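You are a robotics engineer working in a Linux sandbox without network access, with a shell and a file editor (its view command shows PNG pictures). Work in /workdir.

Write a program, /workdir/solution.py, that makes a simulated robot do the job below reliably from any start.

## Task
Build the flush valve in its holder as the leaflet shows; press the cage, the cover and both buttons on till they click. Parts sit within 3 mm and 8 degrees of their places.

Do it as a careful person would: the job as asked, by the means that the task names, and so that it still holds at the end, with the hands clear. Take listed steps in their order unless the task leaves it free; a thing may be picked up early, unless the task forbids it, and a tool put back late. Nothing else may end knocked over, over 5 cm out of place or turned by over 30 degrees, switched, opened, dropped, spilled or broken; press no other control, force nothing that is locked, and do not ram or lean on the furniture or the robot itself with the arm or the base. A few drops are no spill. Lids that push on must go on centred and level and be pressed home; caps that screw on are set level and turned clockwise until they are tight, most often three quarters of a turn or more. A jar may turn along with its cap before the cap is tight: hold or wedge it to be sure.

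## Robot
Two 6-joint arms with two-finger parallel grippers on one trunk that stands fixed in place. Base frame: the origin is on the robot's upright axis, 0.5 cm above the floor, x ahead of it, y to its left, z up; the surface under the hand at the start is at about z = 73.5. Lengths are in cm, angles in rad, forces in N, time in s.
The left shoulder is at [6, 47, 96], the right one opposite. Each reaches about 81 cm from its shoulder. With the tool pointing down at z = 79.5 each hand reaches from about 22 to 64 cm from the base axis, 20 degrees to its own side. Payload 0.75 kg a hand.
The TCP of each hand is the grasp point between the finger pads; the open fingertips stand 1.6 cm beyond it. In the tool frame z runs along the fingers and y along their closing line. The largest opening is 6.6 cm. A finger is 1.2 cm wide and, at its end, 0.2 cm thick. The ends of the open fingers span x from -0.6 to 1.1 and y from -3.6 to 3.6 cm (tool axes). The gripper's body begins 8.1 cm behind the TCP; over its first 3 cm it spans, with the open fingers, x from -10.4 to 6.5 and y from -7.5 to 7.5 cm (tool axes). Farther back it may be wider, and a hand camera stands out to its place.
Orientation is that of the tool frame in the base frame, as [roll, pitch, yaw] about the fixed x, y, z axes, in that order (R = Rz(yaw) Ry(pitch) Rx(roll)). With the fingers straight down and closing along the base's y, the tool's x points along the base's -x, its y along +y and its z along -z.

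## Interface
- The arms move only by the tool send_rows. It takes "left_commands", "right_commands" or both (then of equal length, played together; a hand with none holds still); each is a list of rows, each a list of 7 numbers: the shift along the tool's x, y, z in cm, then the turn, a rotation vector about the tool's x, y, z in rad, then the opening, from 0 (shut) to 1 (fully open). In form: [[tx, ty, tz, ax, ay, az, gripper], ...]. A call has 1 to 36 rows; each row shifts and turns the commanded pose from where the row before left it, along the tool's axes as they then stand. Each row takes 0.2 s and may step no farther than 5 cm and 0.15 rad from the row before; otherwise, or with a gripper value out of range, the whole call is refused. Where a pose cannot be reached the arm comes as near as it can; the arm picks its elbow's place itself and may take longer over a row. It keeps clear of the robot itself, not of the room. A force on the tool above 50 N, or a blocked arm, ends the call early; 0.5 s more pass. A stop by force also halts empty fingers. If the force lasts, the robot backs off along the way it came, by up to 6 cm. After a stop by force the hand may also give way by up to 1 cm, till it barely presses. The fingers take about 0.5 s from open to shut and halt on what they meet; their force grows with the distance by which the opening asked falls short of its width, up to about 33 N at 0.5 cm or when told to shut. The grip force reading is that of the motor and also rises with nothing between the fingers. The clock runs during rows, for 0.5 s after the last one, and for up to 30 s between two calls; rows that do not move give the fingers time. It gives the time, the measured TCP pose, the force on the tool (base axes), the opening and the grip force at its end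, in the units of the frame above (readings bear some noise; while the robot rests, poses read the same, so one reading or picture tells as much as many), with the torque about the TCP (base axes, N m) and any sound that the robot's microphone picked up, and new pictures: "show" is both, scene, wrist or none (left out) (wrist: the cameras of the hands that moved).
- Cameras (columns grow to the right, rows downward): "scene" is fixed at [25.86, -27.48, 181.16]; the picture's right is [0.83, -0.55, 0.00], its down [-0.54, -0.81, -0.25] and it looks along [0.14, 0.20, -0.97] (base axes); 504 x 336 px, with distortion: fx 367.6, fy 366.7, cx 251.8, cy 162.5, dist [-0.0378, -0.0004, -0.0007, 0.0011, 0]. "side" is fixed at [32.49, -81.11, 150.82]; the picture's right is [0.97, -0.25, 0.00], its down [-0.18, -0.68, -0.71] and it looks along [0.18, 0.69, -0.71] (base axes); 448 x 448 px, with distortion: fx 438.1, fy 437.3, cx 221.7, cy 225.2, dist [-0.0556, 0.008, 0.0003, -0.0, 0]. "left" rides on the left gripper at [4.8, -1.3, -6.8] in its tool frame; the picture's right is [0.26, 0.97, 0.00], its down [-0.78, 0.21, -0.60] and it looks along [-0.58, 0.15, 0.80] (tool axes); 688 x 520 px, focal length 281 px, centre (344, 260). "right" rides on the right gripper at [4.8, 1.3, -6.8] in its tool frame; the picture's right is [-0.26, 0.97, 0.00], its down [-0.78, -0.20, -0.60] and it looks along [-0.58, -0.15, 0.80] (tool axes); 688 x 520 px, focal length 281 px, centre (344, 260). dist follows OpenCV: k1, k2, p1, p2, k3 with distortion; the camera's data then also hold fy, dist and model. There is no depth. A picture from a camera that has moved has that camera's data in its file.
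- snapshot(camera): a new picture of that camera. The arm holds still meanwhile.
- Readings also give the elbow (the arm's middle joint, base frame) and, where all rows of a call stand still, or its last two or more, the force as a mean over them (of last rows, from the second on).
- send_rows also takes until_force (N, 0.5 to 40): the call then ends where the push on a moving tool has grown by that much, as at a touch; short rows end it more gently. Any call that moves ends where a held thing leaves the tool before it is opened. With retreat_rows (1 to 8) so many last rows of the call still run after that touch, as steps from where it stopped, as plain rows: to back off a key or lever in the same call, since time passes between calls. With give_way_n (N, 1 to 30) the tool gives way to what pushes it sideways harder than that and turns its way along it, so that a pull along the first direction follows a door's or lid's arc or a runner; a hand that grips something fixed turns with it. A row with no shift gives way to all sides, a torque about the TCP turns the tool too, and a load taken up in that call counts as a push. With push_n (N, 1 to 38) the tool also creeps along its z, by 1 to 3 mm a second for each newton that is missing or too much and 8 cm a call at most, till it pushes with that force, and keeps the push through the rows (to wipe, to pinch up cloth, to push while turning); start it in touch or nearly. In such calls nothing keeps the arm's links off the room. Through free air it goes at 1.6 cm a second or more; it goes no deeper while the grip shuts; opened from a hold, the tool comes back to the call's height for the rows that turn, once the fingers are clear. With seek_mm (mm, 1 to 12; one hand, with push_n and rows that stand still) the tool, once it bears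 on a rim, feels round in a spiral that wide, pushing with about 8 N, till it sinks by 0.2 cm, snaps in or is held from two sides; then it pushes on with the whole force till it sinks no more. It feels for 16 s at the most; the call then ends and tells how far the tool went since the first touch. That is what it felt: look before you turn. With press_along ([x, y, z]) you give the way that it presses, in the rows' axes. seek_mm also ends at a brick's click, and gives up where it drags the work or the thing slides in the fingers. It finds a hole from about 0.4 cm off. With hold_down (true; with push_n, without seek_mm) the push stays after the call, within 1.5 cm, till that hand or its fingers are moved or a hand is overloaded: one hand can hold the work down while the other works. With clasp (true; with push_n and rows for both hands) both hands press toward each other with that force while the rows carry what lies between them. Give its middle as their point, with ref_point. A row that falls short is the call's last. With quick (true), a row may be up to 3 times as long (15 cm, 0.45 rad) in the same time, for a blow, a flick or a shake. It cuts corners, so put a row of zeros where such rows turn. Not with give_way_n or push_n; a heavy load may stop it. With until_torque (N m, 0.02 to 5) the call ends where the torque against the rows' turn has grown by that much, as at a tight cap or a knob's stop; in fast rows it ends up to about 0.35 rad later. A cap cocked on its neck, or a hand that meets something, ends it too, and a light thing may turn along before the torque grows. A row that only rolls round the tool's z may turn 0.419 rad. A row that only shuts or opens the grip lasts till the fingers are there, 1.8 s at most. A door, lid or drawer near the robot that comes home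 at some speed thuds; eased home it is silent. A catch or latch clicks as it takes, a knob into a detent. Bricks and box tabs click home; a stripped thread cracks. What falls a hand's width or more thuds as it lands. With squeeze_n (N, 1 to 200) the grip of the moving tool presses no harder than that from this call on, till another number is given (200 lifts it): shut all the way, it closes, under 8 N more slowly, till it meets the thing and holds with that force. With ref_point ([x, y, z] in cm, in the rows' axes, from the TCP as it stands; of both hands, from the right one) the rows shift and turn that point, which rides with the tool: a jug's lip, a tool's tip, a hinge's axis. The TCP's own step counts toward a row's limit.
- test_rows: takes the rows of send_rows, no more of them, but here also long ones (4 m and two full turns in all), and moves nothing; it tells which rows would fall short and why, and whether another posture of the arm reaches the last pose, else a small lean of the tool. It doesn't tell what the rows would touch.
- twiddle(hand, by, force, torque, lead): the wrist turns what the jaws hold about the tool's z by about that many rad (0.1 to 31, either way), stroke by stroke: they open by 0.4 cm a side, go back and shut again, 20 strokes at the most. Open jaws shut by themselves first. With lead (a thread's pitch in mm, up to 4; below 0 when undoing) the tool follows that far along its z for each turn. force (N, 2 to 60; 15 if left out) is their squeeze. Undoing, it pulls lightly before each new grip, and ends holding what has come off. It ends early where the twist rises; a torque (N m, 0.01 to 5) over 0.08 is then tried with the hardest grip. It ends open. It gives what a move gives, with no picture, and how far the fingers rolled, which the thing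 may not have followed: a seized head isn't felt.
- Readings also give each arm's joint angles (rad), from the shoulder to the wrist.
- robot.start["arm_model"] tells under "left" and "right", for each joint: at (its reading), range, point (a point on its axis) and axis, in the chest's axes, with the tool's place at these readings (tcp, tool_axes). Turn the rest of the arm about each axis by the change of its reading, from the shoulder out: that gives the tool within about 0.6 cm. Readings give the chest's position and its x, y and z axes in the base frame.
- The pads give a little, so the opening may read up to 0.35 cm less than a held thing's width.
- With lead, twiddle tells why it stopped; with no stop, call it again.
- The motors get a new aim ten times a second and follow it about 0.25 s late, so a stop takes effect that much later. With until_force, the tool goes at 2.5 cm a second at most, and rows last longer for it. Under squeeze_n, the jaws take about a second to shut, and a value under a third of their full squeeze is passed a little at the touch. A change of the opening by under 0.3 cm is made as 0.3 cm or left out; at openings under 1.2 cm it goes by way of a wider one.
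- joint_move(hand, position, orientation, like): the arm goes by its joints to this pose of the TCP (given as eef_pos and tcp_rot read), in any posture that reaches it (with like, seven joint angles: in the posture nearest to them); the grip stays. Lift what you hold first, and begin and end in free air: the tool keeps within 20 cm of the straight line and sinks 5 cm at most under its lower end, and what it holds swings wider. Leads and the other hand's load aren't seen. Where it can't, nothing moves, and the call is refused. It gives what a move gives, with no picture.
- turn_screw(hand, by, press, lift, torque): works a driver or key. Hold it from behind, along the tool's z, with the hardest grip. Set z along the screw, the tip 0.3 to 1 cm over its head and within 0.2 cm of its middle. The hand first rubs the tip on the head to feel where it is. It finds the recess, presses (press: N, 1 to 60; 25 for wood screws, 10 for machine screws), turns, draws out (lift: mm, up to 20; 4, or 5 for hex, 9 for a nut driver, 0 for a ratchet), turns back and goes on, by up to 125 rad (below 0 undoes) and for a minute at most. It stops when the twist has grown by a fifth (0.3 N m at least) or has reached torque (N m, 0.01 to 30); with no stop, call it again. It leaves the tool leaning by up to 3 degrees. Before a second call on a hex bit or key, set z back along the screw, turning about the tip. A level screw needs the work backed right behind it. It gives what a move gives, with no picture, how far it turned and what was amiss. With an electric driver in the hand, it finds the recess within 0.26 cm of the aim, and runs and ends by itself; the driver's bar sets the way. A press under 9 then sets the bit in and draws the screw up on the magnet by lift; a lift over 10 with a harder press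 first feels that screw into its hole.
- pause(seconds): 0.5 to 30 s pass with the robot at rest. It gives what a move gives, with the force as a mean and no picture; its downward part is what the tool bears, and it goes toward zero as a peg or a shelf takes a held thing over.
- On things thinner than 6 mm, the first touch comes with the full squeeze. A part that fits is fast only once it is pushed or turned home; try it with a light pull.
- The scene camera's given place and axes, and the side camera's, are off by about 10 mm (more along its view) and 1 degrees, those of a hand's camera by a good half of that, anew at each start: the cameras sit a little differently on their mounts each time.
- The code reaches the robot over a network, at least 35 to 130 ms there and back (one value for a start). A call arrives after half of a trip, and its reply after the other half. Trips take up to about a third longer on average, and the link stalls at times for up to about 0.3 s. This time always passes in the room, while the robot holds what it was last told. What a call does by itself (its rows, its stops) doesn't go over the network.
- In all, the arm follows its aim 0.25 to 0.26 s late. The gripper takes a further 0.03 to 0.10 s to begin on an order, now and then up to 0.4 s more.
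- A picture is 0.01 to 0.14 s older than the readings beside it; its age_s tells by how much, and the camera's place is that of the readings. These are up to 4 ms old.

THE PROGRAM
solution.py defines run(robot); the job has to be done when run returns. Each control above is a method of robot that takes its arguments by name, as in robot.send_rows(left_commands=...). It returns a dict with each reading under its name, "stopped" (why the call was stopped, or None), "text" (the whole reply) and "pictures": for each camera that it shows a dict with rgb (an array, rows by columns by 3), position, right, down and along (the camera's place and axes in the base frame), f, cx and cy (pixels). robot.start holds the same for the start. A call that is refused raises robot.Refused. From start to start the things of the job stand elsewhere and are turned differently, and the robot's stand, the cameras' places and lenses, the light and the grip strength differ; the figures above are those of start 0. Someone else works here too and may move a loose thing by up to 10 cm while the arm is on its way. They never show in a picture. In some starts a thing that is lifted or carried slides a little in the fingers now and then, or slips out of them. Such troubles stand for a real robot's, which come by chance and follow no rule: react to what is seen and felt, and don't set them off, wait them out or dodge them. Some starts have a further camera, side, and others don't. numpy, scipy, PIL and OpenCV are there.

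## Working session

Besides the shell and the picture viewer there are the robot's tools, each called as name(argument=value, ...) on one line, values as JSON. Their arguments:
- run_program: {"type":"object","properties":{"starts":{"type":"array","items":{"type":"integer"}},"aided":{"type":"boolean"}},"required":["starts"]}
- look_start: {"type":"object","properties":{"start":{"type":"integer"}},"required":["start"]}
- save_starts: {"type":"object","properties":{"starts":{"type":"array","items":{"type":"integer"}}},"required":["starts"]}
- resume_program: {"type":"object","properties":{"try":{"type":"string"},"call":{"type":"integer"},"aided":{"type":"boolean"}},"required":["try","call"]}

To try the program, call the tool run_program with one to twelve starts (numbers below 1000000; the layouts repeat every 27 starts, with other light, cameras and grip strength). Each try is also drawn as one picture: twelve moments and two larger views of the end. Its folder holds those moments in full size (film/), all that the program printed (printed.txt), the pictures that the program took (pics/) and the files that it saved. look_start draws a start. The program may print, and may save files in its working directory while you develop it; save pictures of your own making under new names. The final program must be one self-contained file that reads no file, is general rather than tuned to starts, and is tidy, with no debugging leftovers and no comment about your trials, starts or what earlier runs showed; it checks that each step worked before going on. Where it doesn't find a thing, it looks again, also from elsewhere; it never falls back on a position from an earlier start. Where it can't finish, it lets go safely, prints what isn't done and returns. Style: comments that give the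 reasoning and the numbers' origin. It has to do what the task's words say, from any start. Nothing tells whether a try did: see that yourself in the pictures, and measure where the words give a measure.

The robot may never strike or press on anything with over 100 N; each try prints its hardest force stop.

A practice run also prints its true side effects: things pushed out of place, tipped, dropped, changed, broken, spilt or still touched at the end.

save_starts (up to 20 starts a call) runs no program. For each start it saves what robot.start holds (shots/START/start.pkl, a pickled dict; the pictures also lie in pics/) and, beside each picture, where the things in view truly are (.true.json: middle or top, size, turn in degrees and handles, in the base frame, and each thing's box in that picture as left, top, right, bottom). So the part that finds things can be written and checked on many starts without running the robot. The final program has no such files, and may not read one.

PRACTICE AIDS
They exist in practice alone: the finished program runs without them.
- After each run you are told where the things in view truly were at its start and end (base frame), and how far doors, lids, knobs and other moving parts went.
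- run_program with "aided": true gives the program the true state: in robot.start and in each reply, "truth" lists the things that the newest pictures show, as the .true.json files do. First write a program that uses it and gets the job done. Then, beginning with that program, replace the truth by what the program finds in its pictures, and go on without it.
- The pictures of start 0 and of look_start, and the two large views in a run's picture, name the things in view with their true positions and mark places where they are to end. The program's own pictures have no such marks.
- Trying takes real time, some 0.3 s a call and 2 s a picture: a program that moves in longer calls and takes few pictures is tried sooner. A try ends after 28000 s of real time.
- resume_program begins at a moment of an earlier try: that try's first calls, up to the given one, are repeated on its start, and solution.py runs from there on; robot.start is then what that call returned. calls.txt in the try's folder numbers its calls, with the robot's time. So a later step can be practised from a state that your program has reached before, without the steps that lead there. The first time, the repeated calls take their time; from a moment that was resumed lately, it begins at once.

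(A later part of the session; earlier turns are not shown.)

```bash
cd /workdir && cat src/i_arm.py src/j_scout.py
```

```text
from h_plan import *  #DEV


# ---------------------------------------------------------------------------
# Driving an arm. Its joints are soft and stick, so it is steered by joint.
# ---------------------------------------------------------------------------
# From moving the empty arm to and fro: a joint sags for each cm of its lever, and only
# turns once its aim leads by its friction, which also grows with the lever.
SAG_PER_CM, FRICTION_PER_CM = 0.023 * DEG, 0.013 * DEG
FRICTION = np.array([0.28, 0.05, 0.1, 0.15, 0.08, 0.28]) * DEG
# N cm per rad, from pressing on a fixed surface.
STIFFNESS = np.array([7600, 26500, 22700, 5000, 10500, 5000])


class Setback(Exception):
    """A step didn't work out; the part in question is tried again from a fresh look."""


class Blocked(Setback):
    """A move can't be made; nothing has moved."""


class Arm:
    def __init__(self, robot, planner, arms, side):
        self.robot, self.planner, self.arms, self.side = robot, planner, arms, side
        self.world = world = planner.world
        self.clicked, self.lost, self.opening, self.width = False, False, 1.0, 0.0
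        self.read(robot.start)
        self.forget_aim()
        self.mount = inverse(self.reading(robot.start, side)) @ Picture(robot.start["pictures"][side]).given
        # The description gives about 5 mm, more along the view, and half a degree.
        world.put(side + " camera", self.mount, spread((0.35, 0.35, 0.7), 0.4 * DEG), side)

    @property
    def q(self):
        return self.world.joints[self.side]

    @property
    def pose(self):
        return self.world.pose(self.side)

    @property
    def gap(self):
        return self.world.gap[self.side]

    @property
    def other(self):
        return self.arms[OTHER[self.side]]

    @property
    def held(self):
        return next((name for name in PARTS if self.world.parent[name] == self.side), None)

    @property
    def gripping(self):
        """Whether the fingers are still about as far apart as when they shut on the part."""
        return not self.lost and self.gap > max(self.width - 0.6, 0.6 * self.width)

    @staticmethod
    def reading(reply, side):
        return frame(reply[side + "_eef_pos"], Rotation.from_euler("xyz", reply[side + "_tcp_rot"]).as_matrix())

    def read(self, reply):
        self.reply = reply
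        self.clicked |= any(sound in str(reply.get("heard")) for sound in ("snap", "click"))
        for side, shoulder in SHOULDER.items():
            self.world.read_arm(side, joints_for(inverse(shoulder) @ self.reading(reply, side)),
                                reply[side + "_finger_gap"])

    def forget_aim(self):
        """Guesses the motors' aim from the joints; the next two trips through free air will correct it."""
        self.aim, self.unsure = self.q + SAG_PER_CM * levers(self.q), 2
        # lean: which way each joint bears against its friction (-1 to 1); drift: the lead left unexplained.
        self.lean, self.drift = np.zeros(6), np.zeros(6)

    def play(self, aims, **options):
        """Sends one row for each set of joint aims."""
        aims = np.clip(aims, *AIM_RANGE)
        for first in range(0, len(aims), 36):
            poses = tool_at(np.vstack([self.aim, aims[first:first + 36]]))
            rows = [[*offset(A, B).tolist(), self.opening] for A, B in zip(poses, poses[1:])]
            self.read(self.robot.send_rows(**{self.side + "_commands": rows}, **options))
            self.aim = aims[first:first + 36][-1]
            if self.reply["stopped"] or "out of reach" in self.reply["text"]:
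                self.forget_aim()
                self.lost |= "left the tool" in str(self.reply["stopped"])
                raise Setback(f"the {self.side} arm fell short ({self.reply['stopped'] or 'out of reach'})")

    def drive(self, path, pace):
        """Goes through joint aims at up to pace cm a row, easing in and out."""
        path = np.vstack([self.aim, path])
        knots = np.linspace(0, len(path) - 1, 4 * len(path))
        path = np.transpose([np.interp(knots, np.arange(len(path)), joint) for joint in path.T])
        poses = tool_at(path)
        steps = inverse(poses[:-1]) @ poses[1:]
        # Effort is counted in rows; 0.12 rad keeps a row inside the limit of 0.15.
        effort = np.r_[0, np.cumsum(1e-6 + np.max([length(steps[:, :3, 3]) / pace, length(rotvec_of(steps[:, :3, :3])) / 0.12,
                                                   np.abs(np.diff(path, axis=0)).max(1) / 0.22], 0))]
        count = int(np.ceil(effort[-1] + min(effort[-1], 2)))
        speed = np.minimum(3, np.minimum(np.arange(count) + 1, count - np.arange(count)))
        marks = np.cumsum(speed) / speed.sum() * effort[-1]
        self.play(np.transpose([np.interp(marks, effort, joint) for joint in path.T]))

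    def follow(self, path, pace, push=None, trip=False):
        """Brings the joints through these angles by aiming ahead of them.

        With push the tool is expected to touch something, and bears down with that many newtons.
        """
        path = np.vstack([self.q, path])
        sag, friction = SAG_PER_CM * levers(path), FRICTION + FRICTION_PER_CM * np.abs(levers(path))
        aims = path + sag + self.drift
        for k in range(1, len(path)):
            self.lean = np.clip(self.lean + 6 * (path[k] - path[k - 1]) / friction[k], -1, 1)
            aims[k] += self.lean * friction[k]
        if push:
            aims -= push * (adjoint(frame(-PAD)) @ jacobian(self.q))[:3].T @ self.pose[2, :3] / STIFFNESS
        self.drive(aims[1:], pace)
        if push is None:
            lead = self.aim - self.q - sag[-1]
            felt = np.clip((lead - self.drift + 4 * (self.q - path[0])) / friction[-1], -1, 1)
            self.lean = np.where(np.ptp(path, axis=0) < DEG, felt, self.lean)
            unexplained = lead - self.lean * friction[-1]
            if trip and self.unsure:
                note("   aim", unexplained / DEG)  #DEV
                self.aim, self.drift, self.unsure = self.aim - unexplained, np.zeros(6), self.unsure - 1
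            else:
                # Each move also has a scatter of its own, so only half of what is seen is put down to drift.
                # More than a degree is no drift but a touch, which must not grow into a push.
                self.drift = np.clip((self.drift + unexplained) / 2, -DEG, DEG)

    def joints_for(self, T):
        q = self.world.joints_for(self.side, T)
        if np.any(np.minimum(q - LOWEST, HIGHEST - q) < -np.array([5, 1, 12, 5, 8, 5]) * DEG):
            raise Blocked(f"the {self.side} arm can't reach there")
        return q

    def slide(self, T, pace=1.0, push=None):
        """Moves the tool in a straight line."""
        here = self.pose
        way = offset(here, T)
        shares = np.linspace(0, 1, 2 + int(length(way[:3]) / 0.3))[1:]
        self.follow(self.joints_for(np.array([here @ nudge(s * way) for s in shares])), pace, push)

    def settle(self, T, point=PAD, within=0.1, tries=4):
        """Nudges the arm until a point of the tool frame is where the pose T puts it; height counts less."""
        for k in range(tries):
            miss = apply(T, point) - apply(self.pose, point)
            if length(miss * (1, 1, 0.3)) < within:
                break
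            # Going back up a little would only turn the shoulder's great friction round.
            self.slide(raised(T, -np.clip(miss[2], 0, 2 * within)), 3.0)
        note("   settle", k, miss * 10, offset(self.pose, T)[3:] / DEG, "drift", self.drift / DEG)  #DEV

    def move_to(self, T, margin=10):
        """Goes through the air. The other arm, if idle, makes way when it is within margin of the goal."""
        q = self.joints_for(T)
        gaps = self.planner.arm_gaps(self.side, q)
        if margin and not self.other.held and (gaps.min() < 2.5 or gaps[-1] < margin):
            self.other.park()
        path = self.planner.way(self.side, q)
        if path is None:
            raise Blocked(f"the {self.side} arm's way is blocked")
        self.follow(path, 3.0 if self.held else 4.5, trip=True)

    def park(self):
        """Draws the hand back high before its own shoulder."""
        self.move_to(frame(SHOULDER[self.side][:3, 3] * (1, 0.9, 0) + (24, 0, 28), leaning(0, 5 * DEG)), margin=0)

    def set_gap(self, gap, **options):
        self.opening = float(np.clip(gap / WIDEST, 0, 1))
        self.play(np.array([self.aim]), **options)

    def look(self, search=False, fingers=False):
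        """Takes a picture and learns what it can from it."""
        picture = Picture(self.robot.snapshot(camera=self.side)["pictures"][self.side])
        # The arm creeps on for a moment after a move; the picture's own place is the newest reading.
        tool = inverse(SHOULDER[self.side]) @ picture.given @ inverse(self.mount)
        self.world.read_arm(self.side, joints_for(tool), self.gap)
        sight = Sight(self.world, picture, self.side)
        sight.read(search, fingers)
        return sight

    def check_hold(self, shift, angle):
        """Sees how the held part sits; it may have slid between the pads and pivoted round their closing line.

        Gives False if it should be in plain view but can't be made out.
        """
        world, name = self.world, self.held
        if not self.gripping:
            raise Setback("it has left the fingers")
        before = world.value[name]
        A = adjoint(inverse(before) @ frame(PAD))
        world.loosen(name, A @ spread((shift, shift / 3, shift), (angle / 2, angle, angle / 2)) @ A.T)
        sight = self.look()
        # Where it is hidden from this camera, the other one has to tell.
        if sight.fits[name].merit < 0.45 and sight.fits[name].amount > 30:
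            world.put(name, before, A @ spread((0.3, 0.05, 0.3), (2 * DEG, 12 * DEG, 2 * DEG)) @ A.T, self.side)
            fit = sight.follow(name, [np.r_[A @ (x, 0, z, 0, pivot * DEG, 0), 0] for pivot in (0, -12, 12, -24, 24)
                                      for x, z in ((0, 0), (0, 0.6), (0.5, 0.2), (-0.5, 0.2))])
            note("refit in hand", fit.support, fit.surprise)  #DEV
            if fit.merit <= 0.4:
                return False
        change = offset(before, world.value[name]) / np.repeat([.1, DEG], 3)  #DEV
        if np.abs(change).max() > 1.2: note("in hand change", change, self.gap)  #DEV
        return True

    def shut(self, squeeze):
        self.set_gap(0, squeeze_n=squeeze)
        self.width, self.lost = self.gap, False

    def let_go(self, parent):
        """Opens the fingers and backs the hand away; the part rides on parent from now on."""
        self.world.hand_over(self.held, parent)
        self.set_gap(self.width + 1.8)
        self.slide(backed_off(self.pose), 1.2)
from i_arm import *  #DEV


# ---------------------------------------------------------------------------
# Finding the parts with the hands' cameras.
# ---------------------------------------------------------------------------
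# Tool places 30 cm over the table (x, and y to the arm's own side) with the azimuth toward
# the middle and the tilt, in degrees. The first four cover what an arm can reach, and
# differ enough in posture to tell its joints' errors apart.
LOOKOUTS = ((33, 17, 48, 25), (36, 38, -8, 14), (48, 16, 15, 15), (25, 24, 5, 0),
            (50, 40, 75, 20), (27, 46, 5, -8), (26, 8, 75, 0), (53, 44, -5, 15))


class Scout:
    def __init__(self, world, planner, arms):
        self.world, self.planner, self.arms = world, planner, arms

    def lookouts(self, rows):
        for x, y, azimuth, tilt in rows:
            for side, arm in self.arms.items():
                outward = np.sign(SHOULDER[side][1, 3])
                yield arm, frame((x, outward * y, 30), leaning(-outward * azimuth * DEG, tilt * DEG))

    def survey(self, start):
        """Finds the parts and, from how they shift between the views, the errors of arms and cameras."""
        world = self.world
        sights = [Sight(world, Picture(start["pictures"][side]), side) for side in SHOULDER]
        for sight in sights:
            sight.read(search=True, fingers=True)
        for arm, T in self.lookouts(LOOKOUTS[:4]):
            # The fingers show how the camera is mounted, best at more than one opening.
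            arm.opening = 0.4 if len(sights) < 4 else 1.0
            with contextlib.suppress(Setback):
                arm.move_to(T)
            sights.append(arm.look(search=True, fingers=True))
        # The first pictures were read with arms that were some degrees off, so all are read again.
        for search in (True, False):
            world.start_over()
            for sight in sights:
                sight.again().read(search, fingers=True)
        self.planner.table = [world.pose(name)[:2, 3] for name in world.things + list(SHOULDER)]

    def closer(self, point, distance):
        """Views of a spot on the table from each arm that can give one, the nearer arm first."""
        for side in sorted(SHOULDER, key=lambda s: length(SHOULDER[s][:3, 3] - point)):
            T = self.planner.vantage(side, point * (1, 1, 0), BESIDE_FINGERS, (distance, distance + 6), (10, 0, 20, 30))
            if T is not None:
                yield self.arms[side], T

    def viewpoints(self, names, riddles):
        """Round where the parts last were, then over the whole table, then close at what was left unexplained."""
        for name in names & set(self.world.things):
            yield from self.closer(self.world.pose(name)[:3, 3], 28)
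        yield from self.lookouts(LOOKOUTS[::-1])
        spots = np.reshape(riddles, (-1, 3))
        for _ in range(4):
            if len(spots):
                near = length(spots[:, None] - spots) < 5
                near = near[near.sum(1).argmax()]
                yield from self.closer(spots[near].mean(0), 22)
                spots = spots[~near]

    def find(self, names):
        """Looks from one place after another until none of these parts is missing; tells whether so."""
        riddles = []
        for arm, T in self.viewpoints(names & self.world.missing, riddles):
            if not names & self.world.missing:
                break
            with contextlib.suppress(Setback):
                arm.opening = 1.0
                arm.move_to(T)
                riddles += arm.look(search=True).riddles
        return not names & self.world.missing
```

```bash
cd /workdir && cat src/k_fit.py src/l_job.py
```

```text
from j_scout import *  #DEV


# ---------------------------------------------------------------------------
# Putting one held part in its place, with the other hand's camera watching.
# ---------------------------------------------------------------------------
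# Push fits take up to about 28 N; the robot stops itself at 50 N.
HARDEST_PUSH = 36


def place_of(world, part):
    """Where a part belongs, going by where its host has come to sit."""
    T = world.pose(part.host) @ frame(part.place * world.scale)
    if part.host == "cage":
        # The cage has no direction of its own.
        T = T @ frame(R=rot_z(yaw_of(inverse(T) @ world.pose("seat"))))
    return T


def misfit(world, part):
    """Shift and turn from a part's place to where it is."""
    T = world.pose(part.name)
    return offset(part.turned_like(place_of(world, part), T), T)


def jostle(world):
    """The seat only lies on its gasket, so a touch may shift and rock it with all that it carries."""
    if world.parent["seat"] == "holder":
        A = adjoint(frame(2.2 * UP))
        world.loosen("seat", A @ spread((0.05, 0.05, 0.01), 0.5 * DEG) @ A.T)


class Fitting:
    def __init__(self, arm, part):
        self.arm, self.watcher, self.part, self.world = arm, arm.other, part, arm.world
        self.entries = np.array(part.entries) * self.world.scale
        self.hold = self.world.value[part.name]
        self.take_aim()

    def take_aim(self, guide=None):
        """Fixes the goal on the holder, so that it doesn't follow a host that the hand pushes aside."""
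        world = self.world
        goal = place_of(world, self.part)
        self.nose = self.part.nose * world.scale * bool(guide)
        if guide:
            top = apply(inverse(goal) @ world.pose(guide), SHAPES[guide].height * world.scale * UP)
            goal = goal @ frame((top - self.nose) * (1, 1, 0))
        self.goal = inverse(world.pose("holder")) @ goal

    @property
    def error(self):
        """Shift of the part's nose and turn of the part, from the goal."""
        T = self.world.pose(self.part.name)
        goal = self.part.turned_like(self.world.pose("holder") @ self.goal, T)
        return offset(goal @ frame(self.nose), T @ frame(self.nose))

    @property
    def height(self):
        return self.error[2]

    def tool_for(self, height):
        world, part = self.world, self.part
        goal = part.turned_like(world.pose("holder") @ self.goal, world.pose(part.name))
        return goal @ frame(height * UP) @ inverse(world.value[part.name])

    def look(self, shift=0.12, angle=2.5 * DEG):
        """Both cameras see how the part sits in the hand, given about how far it may have slid and pivoted."""
        arm = self.arm
        e0 = self.error  #DEV
        clear = [arm.check_hold(shift, angle), self.part.name in self.watcher.look().seen]
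        # Rubber bends in the grip, and then matches its model less well.
        if not any(clear) and not self.part.rubber:
            raise Setback("it doesn't show clearly in the hand")
        note("error", *(e / np.repeat([.1, DEG], 3) for e in (e0, self.error)))  #DEV
        pivoted = length(offset(self.hold, self.world.value[self.part.name])[3:])
        room = hand_shapes(arm.gap)[2].distance(self.tool_for(0.8)[None], arm.planner.obstacles())[0]
        if pivoted > (8 if room < 0 else 25) * DEG:
            raise Setback("it has turned too far in the fingers")

    def ease_and_look(self):
        self.arm.slide(self.arm.pose, push=0)
        jostle(self.world)
        self.look()

    def square(self, within):
        return length(self.error[:2]) < within and length(self.error[3:]) < 5 * DEG

    def bring(self, end, threaded):
        """Brings the watcher to its post and, unless it is on its way in already, the part over its place."""
        world, part, arm, watcher = self.world, self.part, self.arm, self.watcher
        entry = self.entries[0]
        busy = [raised(end, h) @ inverse(world.value[part.name]) for h in (entry, 0, entry + 2.5, entry + 6.5)]
        post = arm.planner.vantage(
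            watcher.side, end[:3, 3] + UP * 0.6 * entry + 0.4 * part.grip_point, UP, (16, 19, 22, 26), (30, 40, 20, 10),
            busy + [backed_off(busy[1])], apply(raised(end, entry), part.shape.skin[::3]))
        watcher.opening = 1.0
        early = post is not None and arm.planner.arm_gaps(watcher.side, watcher.joints_for(post)).min() > 6
        if early:
            watcher.move_to(post)
        if not threaded:
            arm.move_to(busy[2], margin=3 if early else 10)
        if post is not None and not early:
            if arm.planner.arm_gaps(watcher.side, watcher.joints_for(post)).min() < 3:
                watcher.park()
            with contextlib.suppress(Blocked):
                watcher.move_to(post)
        self.look()

    def sink(self, level, most, push=0):
        """Lowers the part to a height or a click, pushing with up to most newtons. Gives the last push."""
        arm = self.arm
        for _ in range(40):
            before = self.height
            if before < level or arm.clicked and self.part.clicks:
                break
            step = np.clip(before - max(level - 0.15, -0.1), 0.15, 0.8)
            arm.slide(self.tool_for(before - step), 0.4, push=push)
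            note("sink", round(push), self.error / np.repeat([.1, DEG], 3), arm.reply[arm.side + "_force"], arm.gap)  #DEV
            lag = step - (before - self.height)
            stuck = lag > 0.7 * step
            if stuck and push >= most:
                break
            # An arm that lags bears down with about 6 N a cm, but also sideways; so its lag
            # is turned into a straight push for the next step.
            push = np.clip(push + 6 * (lag - 0.05) + 2.5 * stuck, 0, most)
        return push

    def enter(self, entry, guide):
        """Gets the part past one lead-in. The arm scatters by a millimetre, so it may take some tries."""
        arm = self.arm
        inside, depth = max(entry - self.part.bite, 0.25), max(entry - 0.52, 0.18)
        self.take_aim(guide)
        self.sink(entry + 1, 8)
        for attempt in range(6):
            if self.height < inside:
                return
            if self.height < entry + 0.2:
                arm.slide(raised(arm.pose, entry + 1.2 - self.height))
                jostle(self.world)
            if self.height > entry + 1:
                arm.slide(self.tool_for(entry + 0.8))
            self.look(0.05, 1.5 * DEG)
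            self.take_aim(guide)
            arm.settle(self.tool_for(entry + 0.35), apply(self.world.value[self.part.name], self.nose), 0.1)
            self.sink(depth, 4)
            self.ease_and_look()
            # If it is stuck although centred, the fit is a tight one and wants a firm push.
            if self.height > inside and self.square(0.1 + 0.02 * attempt):
                self.sink(depth - 0.05, 14 + 4 * attempt, push=6)
                self.ease_and_look()
        if self.height > inside:
            raise Setback("it doesn't go in")

    def press_home(self, forces):
        """Presses in rounds, each harder, and looks between them: the part may have slid in the fingers."""
        part, arm = self.part, self.arm
        for most in forces:
            self.take_aim()
            # Under a hard push the pads and the gasket give by up to 3 mm.
            push = self.sink(-0.35 if part.clicks else 0.12, most)
            if not part.clicks and self.height < 0.12:
                arm.slide(self.tool_for(self.height - 0.15), push=push + 3)
            self.ease_and_look()
            if arm.clicked if part.clicks else self.height < 0.17:
                return
            if part.clicks and not self.square(0.15):
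                # Drawn back a little, a jammed part comes free and can be squared up.
                arm.slide(self.tool_for(self.height + 0.4), push=0)

    def run(self, end, threaded):
        self.bring(end, threaded)
        for entry, guide in zip(self.entries, (self.part.guide, None)):
            self.enter(entry, guide)
        # A loose part that hangs is mostly just wedged by the hand, and drops home once it is let go.
        self.press_home((20, 28, HARDEST_PUSH, HARDEST_PUSH) if self.part.tight or threaded else (10,))
from k_fit import *  #DEV


# ---------------------------------------------------------------------------
# The job: fetch, fit, check; after a setback, look afresh and go on.
# ---------------------------------------------------------------------------
class Lost(Exception):
    """The job can't go on."""


class Job:
    def __init__(self, robot):
        self.robot, self.world = robot, World()
        self.planner = Planner(self.world)
        self.arms = {}
        for side in SHOULDER:
            self.arms[side] = Arm(robot, self.planner, self.arms, side)
        self.scout = Scout(self.world, self.planner, self.arms)
        self.clicked, self.fitted = set(), set()
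        self.penalties = collections.defaultdict(lambda: np.zeros((len(SHOULDER), *TILTS.shape)))

    def sits_right(self, part):
        """The task allows 3 mm and 8 degrees; a little of that is kept for the measurement."""
        if self.world.parent[part.name] != part.carrier or part.clicks and part.name not in self.clicked:
            return False
        error = misfit(self.world, part)
        return length(error[:3]) < 0.27 and length(error[3:]) < 7 * DEG

    def shun(self, part, move):
        """Makes a grip that failed, and those like it, dearer for the next plan."""
        unlike = np.hypot(wrap(AZIMUTHS - AZIMUTHS[move.grip]) / 2, wrap(TILTS - TILTS[move.grip])) / (12 * DEG)
        self.penalties[part.name][list(SHOULDER).index(move.side)] += np.exp(-unlike ** 2)

    def approach(self, part):
        """Plans a grip and brings the open hand before the part, until a close look agrees with the plan."""
        world, planner = self.world, self.planner
        for _ in range(6):
            if not self.scout.find({part.name}):
                raise Lost("it is nowhere to be seen")
            move = planner.next_move(part, place_of(world, part), self.penalties[part.name])
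            if move is None:
                for arm, T in self.scout.closer(world.pose(part.name)[:3, 3], 20):
                    arm.move_to(T)
                    arm.look(search=True).confirm(part)
                raise Setback("no grip reaches it")
            arm, before = self.arms[move.side], world.pose(part.name)
            arm.opening = planner.opening(part.half_widths[move.grip]) / WIDEST
            arm.move_to(backed_off(before @ planner.grips(part)[move.grip], 1.2))
            arm.look(search=True).confirm(part)
            change = offset(before, part.turned_like(world.pose(part.name), before))
            if part.name not in world.missing and length(change * (1, 1, 1, 5, 5, 5)) < 1.2:
                return arm, move
            note("moved", part.name in world.missing, change)  #DEV
        raise Setback("it doesn't show clearly")

    def pick(self, arm, part, grip):
        world = self.world
        hold, width = self.planner.grips(part)[grip], 2 * part.half_widths[grip] * world.scale
        start = world.pose(part.name)

        def target():
            return part.turned_like(world.pose(part.name), start) @ hold

        arm.slide(backed_off(target(), 0.45), 1.5)
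        arm.settle(backed_off(target(), 0.4), within=0.2)
        arm.slide(target(), 0.6)
        arm.look()
        if part.name in world.missing or length(offset(arm.pose, target())[:3]) > 1:
            arm.slide(backed_off(arm.pose), 1.2)
            raise Setback("it isn't between the fingers")
        arm.settle(target(), within=0.12)
        # Rubber is held lightly, so that it stays round; 200 lifts the limit.
        arm.shut(10 if part.rubber else 200)
        note("gap", arm.gap, "expected", width, arm.reply[arm.side + "_gripper_force"])  #DEV
        # The pads give by up to 3.5 mm. A box that is taken askew turns toward the pads.
        if not (1.0 if part.askew[grip] else width - 0.5) < arm.gap < width + 0.3:
            arm.set_gap(width + 1.8)
            arm.slide(backed_off(arm.pose), 1.2)
            world.missing.add(part.name)
            raise Setback("the fingers missed it")
        # Closing has brought it to the middle between the pads, and square to them.
        held = inverse(arm.pose) @ target() @ inverse(hold)
        point = apply(held @ hold, PAD)
        across = held[:3, :3] @ hold[:3, 1] if part.boxy else unit((0, 1, 0) - held[1, 2] * held[:3, 2])
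        held = frame((0, -point[1], 0)) @ about(point, swing(across, (0, 1, 0))) @ held
        world.put(part.name, held, np.zeros((6, 6)), arm.side)
        arm.clicked = part.name in self.clicked

    def set_down(self, arm, part, T=None):
        """Puts a held part on the table, at the pose T or wherever that is easiest."""
        world = self.world
        T = self.planner.refuge(arm.side, part) if T is None else T
        arm.move_to(raised(T, 4) @ inverse(world.value[part.name]))
        arm.check_hold(0.1, 2 * DEG)
        tool = part.turned_like(T, world.pose(part.name)) @ inverse(world.value[part.name])
        arm.slide(raised(tool, 0.7))
        arm.settle(raised(tool, 0.5), within=0.2)
        arm.slide(raised(tool, -0.1), 0.3, push=1)
        arm.let_go(None)
        world.put(part.name, T, resting_spread(part, T, 0.4, 6 * DEG))

    def write_off(self, name):
        self.world.hand_over(name, None)
        self.world.missing.add(name)
        self.clicked.discard(name)

    def spot_on_valve(self, part, height):
        """Looks for a part that was let go at this height over its place; it may have slid down, or fallen off."""
        world, name = self.world, part.name
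        T = inverse(world.pose(part.carrier)) @ part.turned_like(place_of(world, part), world.pose(name))
        doubt = spread((0.08, 0.08, 0.2), (1.5 * DEG, 1.5 * DEG, 3 * DEG))
        world.put(name, T @ frame(height * UP), doubt, part.carrier)
        jostle(world)
        sights = [arm.look() for arm in self.arms.values()]
        if max(sight.fits[name].merit for sight in sights) < 0.6:
            poses = T @ frame(np.outer(np.r_[height, np.arange(0, part.entries[0] * world.scale + 0.4, 0.4)], UP))
            merits = np.max([[sight.guess(name, P, 4 * doubt, sight.solids({name}), part.carrier).merit for P in poses]
                             for sight in sights], 0)
            note("choose", merits * 10)  #DEV
            # Most likely it has stayed where it was.
            merits[0] += 0.1
            world.put(name, poses[merits.argmax()], 4 * doubt, part.carrier)
            if merits.max() < 0.5:
                return self.write_off(name)
            for sight in sights:
                sight.follow(name)
        note("placed", np.array([s.fits[name].merit * 10 for s in sights]), misfit(world, part) / np.repeat([.1, DEG], 3))  #DEV

    def advance(self, part):
        """Takes a part once, and fits it or sets it down for a better grip."""
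        world = self.world
        arm, move = self.approach(part)
        error = misfit(world, part)
        threaded = length(error[:2]) < 1.5 and not world.loose(part.name)
        try:
            self.pick(arm, part, move.grip)
        except Setback:
            self.shun(part, move)
            raise
        if not threaded:
            arm.slide(raised(arm.pose, 3.5))
        arm.check_hold(0.12, 3 * DEG)
        if not move.final:
            return self.set_down(arm, part, move.end)
        try:
            Fitting(arm, part).run(move.end, threaded)
        finally:
            if arm.clicked:
                self.clicked.add(part.name)
        height = misfit(world, part)[2]
        arm.let_go(part.carrier)
        self.spot_on_valve(part, height)

    def recover(self):
        """Empties both hands: what is on its way in stays there, anything else goes back on the table."""
        world = self.world
        for arm in self.arms.values():
            if arm.held:
                part = PARTS[arm.held]
                error = misfit(world, part)
                over_place = length(error[:2]) < 1.5
                if arm.gripping and not (over_place and error[2] < part.entries[0] * world.scale - part.bite + 0.15):
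                    with contextlib.suppress(Blocked):
                        arm.slide(raised(arm.pose, 2))
                    self.set_down(arm, part)
                elif over_place:
                    arm.let_go(part.carrier)
                    self.spot_on_valve(part, error[2])
                else:
                    arm.let_go(None)
                    self.write_off(part.name)

    def complete(self, part):
        """Works on one part until it sits right; tells whether it does."""
        self.fitted.discard(part.name)
        note("==", part.name)  #DEV
        for tries_left in range(9, -1, -1):
            try:
                self.recover()
                if self.sits_right(part):
                    self.fitted.add(part.name)
                    return True
                if tries_left:
                    self.advance(part)
            except Lost as reason:
                print(f"{part.name}: {reason}")
                return False
            except Exception as setback:    # Whatever the trouble, a fresh look is the way on.
                print(f"{part.name}: {setback}")
                if not isinstance(setback, Setback): note(traceback.format_exc())  #DEV
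                note("SETBACK", part.name, setback)  #DEV
        return False

    def inspect(self, parts):
        """A last look from either side at parts that are still in the open and may have been nudged."""
        world, sights = self.world, []
        for part in parts:
            world.loosen(part.name, spread(0.05, DEG))
        for arm in self.arms.values():
            post = self.planner.vantage(arm.side, world.pose("cover")[:3, 3], BESIDE_FINGERS, (20, 24), (30, 20, 40))
            if post is not None:
                arm.opening = 1.0
                arm.move_to(post, margin=4)
                sights.append(arm.look())
        for name in (part.name for part in parts):
            fits = [sight.fits[name] for sight in sights if sight.fits[name].amount > 40]
            note("inspect", name, np.array([fit.merit * 10 for fit in fits]), misfit(world, PARTS[name]) / np.repeat([.1, DEG], 3))  #DEV
            if fits and max(fit.support for fit in fits) < 0.3:
                self.write_off(name)

    def build(self, steps):
        self.scout.survey(self.robot.start)
        self.scout.find(set(PARTS))
        if "holder" in self.world.missing:
            raise Lost("the holder is nowhere to be seen")
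        if all(self.complete(part) for part in steps):
            # The funnel and the buttons are the only parts that nothing holds down.
            self.inspect(steps[-3:])
            for part in steps[-3:]:
                self.complete(part)

    def finish(self):
        """Puts down whatever is held and draws both hands back; one may first have to make room for another."""
        steps = [self.recover] + [arm.park for arm in self.arms.values()]
        for _ in range(3):
            done = 0
            for step in steps:
                    step()
                    done += 1
            if done == len(steps):
                return


def run(robot):
    job, steps = Job(robot), list(PARTS.values())[1:]
    try:
        job.build(steps)
    except (Lost, Setback) as reason:
        print(f"Stopped: {reason}")
    finally:
        job.finish()
    left = [part.name for part in steps if part.name not in job.fitted]
    print("Not fitted: " + ", ".join(left) if left else "The valve is built.")
```

```bash
cd /workdir; cat dev/debug_tail.py; ls dev; cat dev/x_until.py; cat dev/tr dev/lg
```

```text
# ======================= development only =======================
import pickle, time, traceback, os, sys
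np.set_printoptions(precision=2, suppress=True, linewidth=220)
LOG = []
STATE = dict(calls=0, t=0.0, pics=0, truth={})
T0 = time.time()
def note(*a):
    LOG.append(" ".join((f"{STATE['calls']} " + ' '.join(str(np.round(x, 1)) if isinstance(x, np.ndarray) else f'{x:.2f}' if isinstance(x, (float, np.floating)) else str(x) for x in a)).replace("[ ", "[").split()))
class Spy:
    def __init__(s, robot): s.robot = robot; s.start = robot.start; s.Refused = robot.Refused
    def __getattr__(s, k):
        def f(**kw):
            STATE['calls'] += 1
            r = getattr(s.robot, k)(**kw)
            STATE['t'] = r.get('time_s', STATE['t'])
            for t in r.get('truth', []): STATE['truth'][t['name']] = t
            extra = {n: v for n, v in r.items() if v and not n.startswith(('left', 'right', 'chest')) and n not in ('text', 'time_s', 'truth', 'pictures', 'taken', 'stops so far')}
            if extra: note('   !!', extra)
            CALLS.append((STATE['calls'], k, kw, {n: v for n, v in r.items() if n not in ('pictures',)}))
            return r
        return f
CALLS = []
SIGHTS = []
def _snap(w): return {k: (v.copy() if hasattr(v, 'copy') else v) for k, v in w.__dict__.items()}
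_review, _search = Sight.review, Sight.search
def review(self, *a, **k):
    before = _snap(self.world)
    out = _review(self, *a, **k)
    n = len(SIGHTS)
    cv2.imwrite(f's{n:03d}.jpg', self.picture.rgb[:, :, ::-1], [cv2.IMWRITE_JPEG_QUALITY, 97, cv2.IMWRITE_JPEG_SAMPLING_FACTOR, cv2.IMWRITE_JPEG_SAMPLING_FACTOR_444])
    after = _snap(self.world); after.pop('cov')
    SIGHTS.append(dict(n=n, call=STATE['calls'], camera=self.camera, f=self.picture.f, centre=self.picture.centre, before=before, after=after, truth=dict(STATE['truth']),
                       pix={k: f._pixels()[0].astype(np.float32) for k, f in self.fits.items() if f.support}, sup={k: (f.support, f.surprise, f.amount) for k, f in self.fits.items() if f.support}))
    note(f'   #{n}', self.camera[0], len(self.seen), ' '.join(f"{k}:{f.support:.2f}/{f.surprise:.1f}" for k, f in self.fits.items() if f.support and f.amount > 30 and (f.merit < .4 or f.surprise > 4.5 or self.world.parent[k] in SHOULDER)))
    return out
def search(self):
    m = set(self.world.missing); t = time.time(); _search(self)
    if m - self.world.missing: note('   found', [(n, round(float(self.world.trust[n]), 2)) for n in m - self.world.missing], 'missing', len(self.world.missing) if len(self.world.missing) > 3 else self.world.missing, time.time() - t)
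Sight.review, Sight.search = review, search
_run = run
def run(robot):
    try:
        _run(Spy(robot))
    except Exception:
        note(traceback.format_exc()); print(traceback.format_exc()[-600:])
    note('sim', STATE['t'], 'real', time.time() - T0, 'pictures', len(SIGHTS))
    print(LOG[-1])
    open('log.txt', 'w').write('\n'.join(LOG) + '\n')
    pickle.dump((SIGHTS, CALLS), open('log.pkl', 'wb'))
ba.py
ba1.py
ba2.py
ba3.pkl
ba3.py
bafit.py
build.py
cal.py
debug_tail.py
ed.py
ends.py
fing.py
gaps.py
kin0.pkl
kin1.pkl
kin1.py
kin2.py
kin3.py
kin4.pkl
kin7.pkl
lg
mask.pkl
models.py
mont.py
py
refit.py
servo.py
stats.py
stiff.py
sv.py
tcal.py
tplan.py
tr
trec.py
u.py
v1.py
x_base.py
x_cal.py
x_dither.py
x_probe.py
x_until.py
zoom.py
UNTIL = 4
_build = Job.build
def build(self, steps):
    self.scout.survey(self.robot.start)
    self.scout.find(set(PARTS))
    all(self.complete(part) for part in steps[:UNTIL])
    self.fitted |= {p.name for p in steps[UNTIL:]}
Job.build = build
#!/usr/bin/env python3
# tr RUNGLOB PART : compact trace of a part's fitting
import sys,glob,re
for f in sorted(glob.glob(f'/workdir/runs/{sys.argv[1]}/log.txt')):
    on=False;o=[]
    for l in open(f):
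        w=re.sub(r'[\[\],]',' ',l).split()
        if len(w)<2: continue
        if w[1]=='==': on=w[2].startswith(sys.argv[2]); o+=['@'+w[0]]*on
        if not on: continue
        if w[1]=='sink':
            lat=(float(w[3])**2+float(w[4])**2)**.5
            o.append(f"{float(w[5]):.0f}"+(f"p{w[2]}" if int(w[2])>2 else '')+(f"~{lat:.0f}" if lat>2 else ''))
        elif w[1]=='error': o.append(f"L({w[8]},{w[9]},{float(w[10]):.0f};{(float(w[11])**2+float(w[12])**2)**.5:.0f}°)")
        elif w[1]=='plan': o.append('plan:'+' '.join(w[-8:]).replace('tilt ','').replace('costs ','').replace('stops ','s'))
        elif w[1] in('SETBACK','!!','placed','refit','moved','top','choose'): o.append(w[0]+':'+' '.join(w[1:])[:60])
    print(f.split('/')[-2][4:],' '.join(o))
#!/bin/bash
# lg RUN FROM TO [exclude regex]
awk -v a=$2 -v b=$3 '$1>=a && $1<=b' $(ls -d /workdir/runs/*$1 | tail -1)/log.txt | grep -Ev "${4:-zzzz}" | cut -c1-${W:-150}
```

```bash
cd /workdir && dev/tr 018_start31 seal; echo; dev/tr '018_*' seal | grep -v start31; echo; dev/tr 018_start54 seat
```

```text
start31 @93 plan:left 30 s0 0.00 2.37 103:!! {'stopped': 'stopped in row 7 (left hand): the held thing 103:SETBACK seal the left arm fell short (stopped in row 7 (left plan:left 30 s0 0.00 2.38 120:refit in hand 0.50 1.12 L(2.5,3.1,111;3°) 103~3 92~3 L(-2.2,1.4,93;0°) 82~3 81 81p4 L(0.4,0.5,82;2°) 82~3 79p7 77p10~2 76p13~2 69p19 69p20 69p20 144:refit in hand 0.79 2.61 L(0.6,2.2,76;12°) 77~4 75p7 74p14 74p20 74p27 74p28 153:refit in hand 0.79 1.20 L(-0.1,-0.2,75;12°) 154:SETBACK seal the left arm can't reach there 158:placed 5.3 7.5 0.1 0.5 75.3 7.9 -4.2 0.3 plan:right 70 s0 1.55 2.38 L(-0.1,0.7,76;13°) 76~3 73p7 73p10~2 72p17 72p20 176:refit in hand 0.62 1.71 L(0.6,0.1,75;12°) 177:SETBACK seal it has turned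 too far in the fingers 181:choose 5.6 5.2 5. 4.1 3.9 3. 2.9 2.9 2.9 2.3 1.7 1.7 1.5 2.5 181:placed 7.8 5.9 1.2 0.5 74.6 6.2 -7.4 0.4 plan:right 70 s0 1.59 2.36 189:refit in hand 0.42 0.59 191:refit in hand 0.40 1.06 L(-0.1,1.,76;12°) 75~2 73p7 73p13 72p19 72p20 199:refit in hand 0.61 1.50 L(0.7,-0.5,74;10°) 200:SETBACK seal it has turned too far in the fingers 204:placed 6.3 6. 0.4 0.2 74.1 4.5 -6.2 0.2 plan:left 25 s0 1.52 2.39 L(-0.7,0.8,75;8°) 75~3 74p7 73p13 68p20 67p20 L(1.4,2.4,73;7°) 73~3 72p7~2 72p14 72p21 71p27 71p28 L(0.7,1.5,72;6°) 73~4 236:SETBACK seal the left arm can't reach there 237:SETBACK seal the left arm can't reach there plan:left 30 s0 1.58 2.37 247:refit in hand 0.60 2.98 L(-1.4,0.1,72;8°) 74~2 72p8~2 69p14~3 69p17~3 69p20~3 257:refit in hand 0.55 1.16 L(0.9,-1.7,70;7°) 70 70p7 70p13 69p20 68p27~2 68p28~2 266:refit in hand 0.43 1.07 L(0.1,-0.3,70;5°) 70 69p7~2 66p13~3 65p19~3 64p25~3 63p31~3 62p36~3 276:refit in hand 0.36 2.15 L(-0.8,-3.8,67;19°) 277:SETBACK seal it has turned too far in the fingers 281:placed 7.4 8.2 0.1 -0.5 67.4 -6.2 -0.9 -0. plan:right 70 s0 1.53 2.37 L(-0.1,-0.8,68;9°) 67 66p7 66p13 65p20 65p20 300:refit in hand 0.61 0.96 L(-0.5,-1.,67;8°) 67 67p7 67p14 66p21 63p28 63p28 L(1.,-0.2,63;2°) 310:SETBACK seal the right arm can't reach there 314:placed 8.8 6.2 0.2 -0.1 63.5 -1.4 0.6 0. plan:left 70 s0 1.57 2.40 323:refit in hand 0.63 0.69 L(0.3,0.5,63;4°) 63 59p7 59p9 59p16 59p20 L(-0.1,1.7,63;5°) 63~2 62p7 62p13 61p20 52p27 44p26 36p26 30p25 23p26 15p27 7p26 0p26 L(0.1,-0.8,1;0°) 354:placed 7.5 7.9 0.1 -0.4 1.6 -1.4 2.2 0.

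start35 @97 plan:left 35 s0 0.03 2.46 L(1.5,0.8,110;1°) 100 91 89~2 88 L(0.7,0.6,88;0°) 77~2 76 75p4 75p4 L(0.8,1.4,76;3°) 76~4 73p7 73p10 66p17 63p17 55p20 47p20 42p19 32p20 25p19 15p19 9p17 3p18 -1p20 L(0.4,0.,-0;0°) 151:placed 8.3 8.7 0.2 -0.3 0.2 0.2 -0.6 0.
start39 @91 plan:left 40 s0 1.54 2.47 L(-0.4,-1.8,105;1°) 96 90 87 L(-0.7,0.7,87;0°) 77 74 74 L(0.9,-0.1,74;1°) 74~4 64p7 56p6 48p5 41p5 34p6 30p6 21p8 12p7 4p6 1p5 L(0.4,0.1,0;0°) 135:placed 7.9 8. 0.1 0. 0.3 -0.8 -0.4 -0.
start54 
start56 @103 plan:right 35 s0 4.34 2.44 L(-0.9,0.2,108;1°) 99 90 L(0.6,-0.3,90;0°) 79 77 77 77p4 L(1.3,0.4,79;7°) 77~3 73p6 71p8 63p14 54p14 46p13 38p13 32p12 23p13 16p12 9p12 0p13 L(-0.6,1.,0;1°) 150:placed 8.7 7.9 -0.2 0.1 0.1 0.4 0.1 -0.
start60 @94 plan:left 40 s0 0.00 2.51 L(3.2,-4.8,115;2°) 101~3 91 88 L(0.1,1.9,88;1°) 77 77 72p4 L(0.3,0.,71;2°) 71~3 60p7 52p5 44p4 39p4 30p6 22p5 14p5 5p4 4p3 -0p8 L(0.1,-0.7,0;1°) 143:placed 7.2 7. 0.2 -0.3 0.5 -0.9 -0.1 -0.
start63 @97 plan:left 30 s0 0.09 2.39 L(-1.,-1.,107;1°) 102 90 L(-0.3,-0.8,90;1°) 81~2 81 80p4 L(0.6,-1.4,80;3°) 81~3 76p7 75p9~3 71p16 71p18 71p20 131:refit in hand 0.63 1.14 L(0.9,-0.8,73;9°) 73 73p7 72p14~2 72p21 71p28 70p28 L(1.9,-0.1,70;5°) 71 70p7 70p14 53p21~2 48p15 36p17 29p14 29p14 17p21 4p19 0p15 L(-0.5,-0.3,0;3°) 160:placed 8.6 8.5 0.1 0. 0.1 -0.5 -0.4 -0.
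start64 @89 plan:left 25 s0 0.00 2.34 L(1.3,-2.8,113;0°) 106 100 93 L(-0.4,-0.2,93;0°) 85 84~3 80p4 L(-0.9,0.3,80;8°) 79~3 71p6 63p6 56p6 48p6 40p6 32p5 26p5 19p6 11p6 4p6 -0p6 127:refit in hand 0.51 0.78 L(0.,0.3,0;1°) 132:placed 7.6 7.3 -0.4 -0.1 0.2 -0.1 -0.2 -0.

start54 @49 plan:right 15 s0 0.00 0.00 L(2.2,0.8,47;0°) 38 28 L(-0.2,-0.1,27;0°) 20 13 L(-0.5,0.5,12;0°) L(0.2,0.5,22;0°) 17~3 7 5 83:refit in hand 0.44 4.24 L(1.4,-0.5,16;1°) L(0.2,2.6,18;6°) 91:!! {'stopped': 'stopped in row 5 (right hand): the held thin 91:SETBACK seat the right arm fell short (stopped in row 5 (rig 95:choose 3.5 3.5 3.6 3.4 3.6 3.6 3.5 3.2
```

```bash
cd /workdir && cat dev/u.py dev/ed.py dev/sv.py dev/zoom.py dev/build.py; cat dev/py
```

```text
import sys; sys.path[:0]=['/workdir/dev','/workdir/src']
import json,os,time,glob,pickle
from mont import *
from h_plan import *
np.set_printoptions(precision=2,suppress=True,linewidth=170)
NAMES={'tank gasket':'gasket','valve seat':'seat','valve seal':'seal','lift tube':'tube','green float':'green float','blue float':'blue float','overflow pipe':'pipe','overflow funnel':'funnel','valve cage':'cage','top cover':'cover','big button':'big button','small button':'small button'}
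def tool(r,h): return frame(r[h+'_eef_pos'],Rotation.from_euler('xyz',r[h+'_tcp_rot']).as_matrix())
def feed(w,r):
    for h in SHOULDER: w.read_arm(h,joints_for(inverse(SHOULDER[h])@tool(r,h)),r[h+'_finger_gap'])
def fresh(r):
    w=World();feed(w,r)
    for h in SHOULDER: w.put(h+' camera',inverse(tool(r,h))@Picture(r['pictures'][h]).given,spread((.35,.35,.7),.4*DEG),h)
    return w
def truths(s):
    tr={}
    for f in glob.glob(f'/workdir/shots/{s}/pics/*.true.json'):
        j=json.load(open(f))
        for t in (j if isinstance(j,list) else j['things']): tr[NAMES.get(t['name'],t['name'])]=t
    return tr
def overlay(rgb,Ps,S=400,pad=15,box=None):
    P=np.concatenate(Ps if box is None else box); lo=P.min(0)-pad;hi=P.max(0)+pad;c=(lo+hi)/2;k=S/(hi-lo).max()
    A=np.array([[k,0,S/2-k*c[0]],[0,k,S/2-k*c[1]]])
    im=cv2.warpAffine((255*(rgb/255)**0.7).astype(np.uint8),A,(S,S),flags=cv2.INTER_CUBIC)
    for P,col in zip(Ps,[(255,255,0),(0,255,255),(255,0,255),(0,255,0),(255,128,0)]*9):
        for p in P@A[:,:2].T+A[:,2]: cv2.circle(im,tuple((p*16).astype(int)),12,col,-1,cv2.LINE_AA,4)
    return im
def picture_of(d,s): return Picture(dict(rgb=cv2.imread(f"{d}/s{s['n']:03d}.jpg")[:,:,::-1],f=s['f'],cx=s['centre'][0],cy=s['centre'][1],position=(0,0,0),right=(1,0,0),down=(0,1,0),along=(0,0,1)))
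def true_world(w,tr):
    tr={NAMES.get(k,k):t for k,t in tr.items()}
    k=(tr['pipe']['size'][2]+tr['seat']['size'][2]+tr['cage']['size'][2])/(12.08+11.67+9.06)
    z=np.mean([t['centre'][2]-t['size'][2]/2 for n,t in tr.items() if n in PARTS and n!='cage'])
    w.put('scale',np.array([k]),np.eye(1)*.002**2);w.put('robot',frame(-z*UP),spread((0,0,.02),0))
    for n,t in tr.items():
        if n in PARTS and n!='cage':
            T=PARTS[n].resting(rot_z(t['yaw']*DEG),np.array(t['centre']),k);w.put(n,T,resting_spread(PARTS[n],T,.03,.3*DEG));w.missing.discard(n)

def load_run(run):
    d=sorted(glob.glob(f'/workdir/runs/*{run}'))[-1]
    return (d,*pickle.load(open(d+'/log.pkl','rb')))
def world_of(s,after=True):
    import copy
    w=World();w.__dict__.update(copy.deepcopy(s['before']))
    if after: w.__dict__.update(copy.deepcopy(s['after']))
    return w
def planner_of(S,n=-1):
    w0=world_of(S[29]);pl=Planner(world_of(S[n]));pl.table=[w0.pose(k)[:2,3] for k in w0.things+list(SHOULDER)]
    return pl
import glob
def rep(mod,*pairs):
    f=glob.glob(f'/workdir/src/{mod}*.py')[0] if '/' not in mod else mod
    s=open(f).read()
    for a,b in zip(pairs[::2],pairs[1::2]):
        assert s.count(a)==1,(s.count(a),a)
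        s=s.replace(a,b)
    open(f,'w').write(s)
def between(mod,a,b,new):
    f=glob.glob(f'/workdir/src/{mod}*.py')[0];s=open(f).read()
    assert s.count(a)==1,(s.count(a),a)
    i=s.index(a);j=s.index(b,i+len(a)) if b else len(s)
    open(f,'w').write(s[:i]+new+s[j:])
# show sights of a run: sv.py RUN n1 n2 ... [-w whole picture] [name to zoom on]
from u import *
a=sys.argv[1:];d=sorted(glob.glob(f'/workdir/runs/*{a[0]}*'))[-1]
S,C=pickle.load(open(d+'/log.pkl','rb'));ims=[]
names=[x for x in a[1:] if x[0].isalpha()];size=[int(x[2:]) for x in a if x.startswith('-s')] or [380]
for n in [int(x) for x in a[1:] if x.isdigit()]:
    s=S[n];rgb=cv2.imread(f'{d}/s{n:03d}.jpg')[:,:,::-1].copy()
    Ps=[] if '-n' in a else list(s['pix'].values());box=[v for k,v in s['pix'].items() if any(k.startswith(x) for x in names)]
    if box: im=overlay(rgb,Ps,size[0],25,box)
    else: im=overlay(rgb,Ps,500,0,[np.array([[0,0],[688,520]])])[61:439]
    ims.append(label(im,f"{n} {s['camera'][0]}"))
mont(ims,min(len(ims),1540//ims[0].shape[1]))
# zoom.py RUN frame x y z half n... : crops round a point given in a thing's frame, overlays named things (-oa,b)
from u import *
a=[x for x in sys.argv[1:] if not x.startswith(('-o','-s'))];ov=sum((x[2:].split(',') for x in sys.argv if x.startswith('-o')),[]);S_=([int(x[2:]) for x in sys.argv if x.startswith('-s')] or [300])[0]
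d,S,C=load_run(a[0]);p=np.array(a[2:5],float);h=float(a[5]);ims=[]
for n in map(int,a[6:]):
    s=S[n];w=world_of(s);pic=picture_of(d,s);P=apply(w.seen_from(s['camera'],a[1])[0],p*w.scale);c=pic.project(P);r=h*pic.f/P[2]
    ims.append(label(overlay(pic.rgb,[v for k,v in s['pix'].items() if any(k.startswith(o) for o in ov)],S_,0,[np.array([c-r,c+r])]),f"{n} {s['camera'][0]} c{s['call']}"))
mont(ims,min(len(ims),1540//S_))
import glob,sys,re
final='final' in sys.argv
out=[]
for f in sorted(glob.glob('/workdir/src/*.py')):
    L=[l for l in open(f).read().split('\n') if not (l.endswith('#DEV') and (final or l.startswith('from ')))]
    out.append('\n'.join(L).strip('\n'))
s='\n\n\n'.join(out)+'\n'
if not final: s+=open('/workdir/dev/debug_tail.py').read()
for a in sys.argv[1:]:
    if a.endswith('.py'): s+=open(a).read()
open('/workdir/solution.py','w').write(s);compile(s,'solution.py','exec');print(len(s.split('\n')),'lines')
#!/bin/bash
cd /workdir; PYTHONPATH=/workdir/dev:/workdir/src:$PYTHONPATH exec python3 "$@"
```

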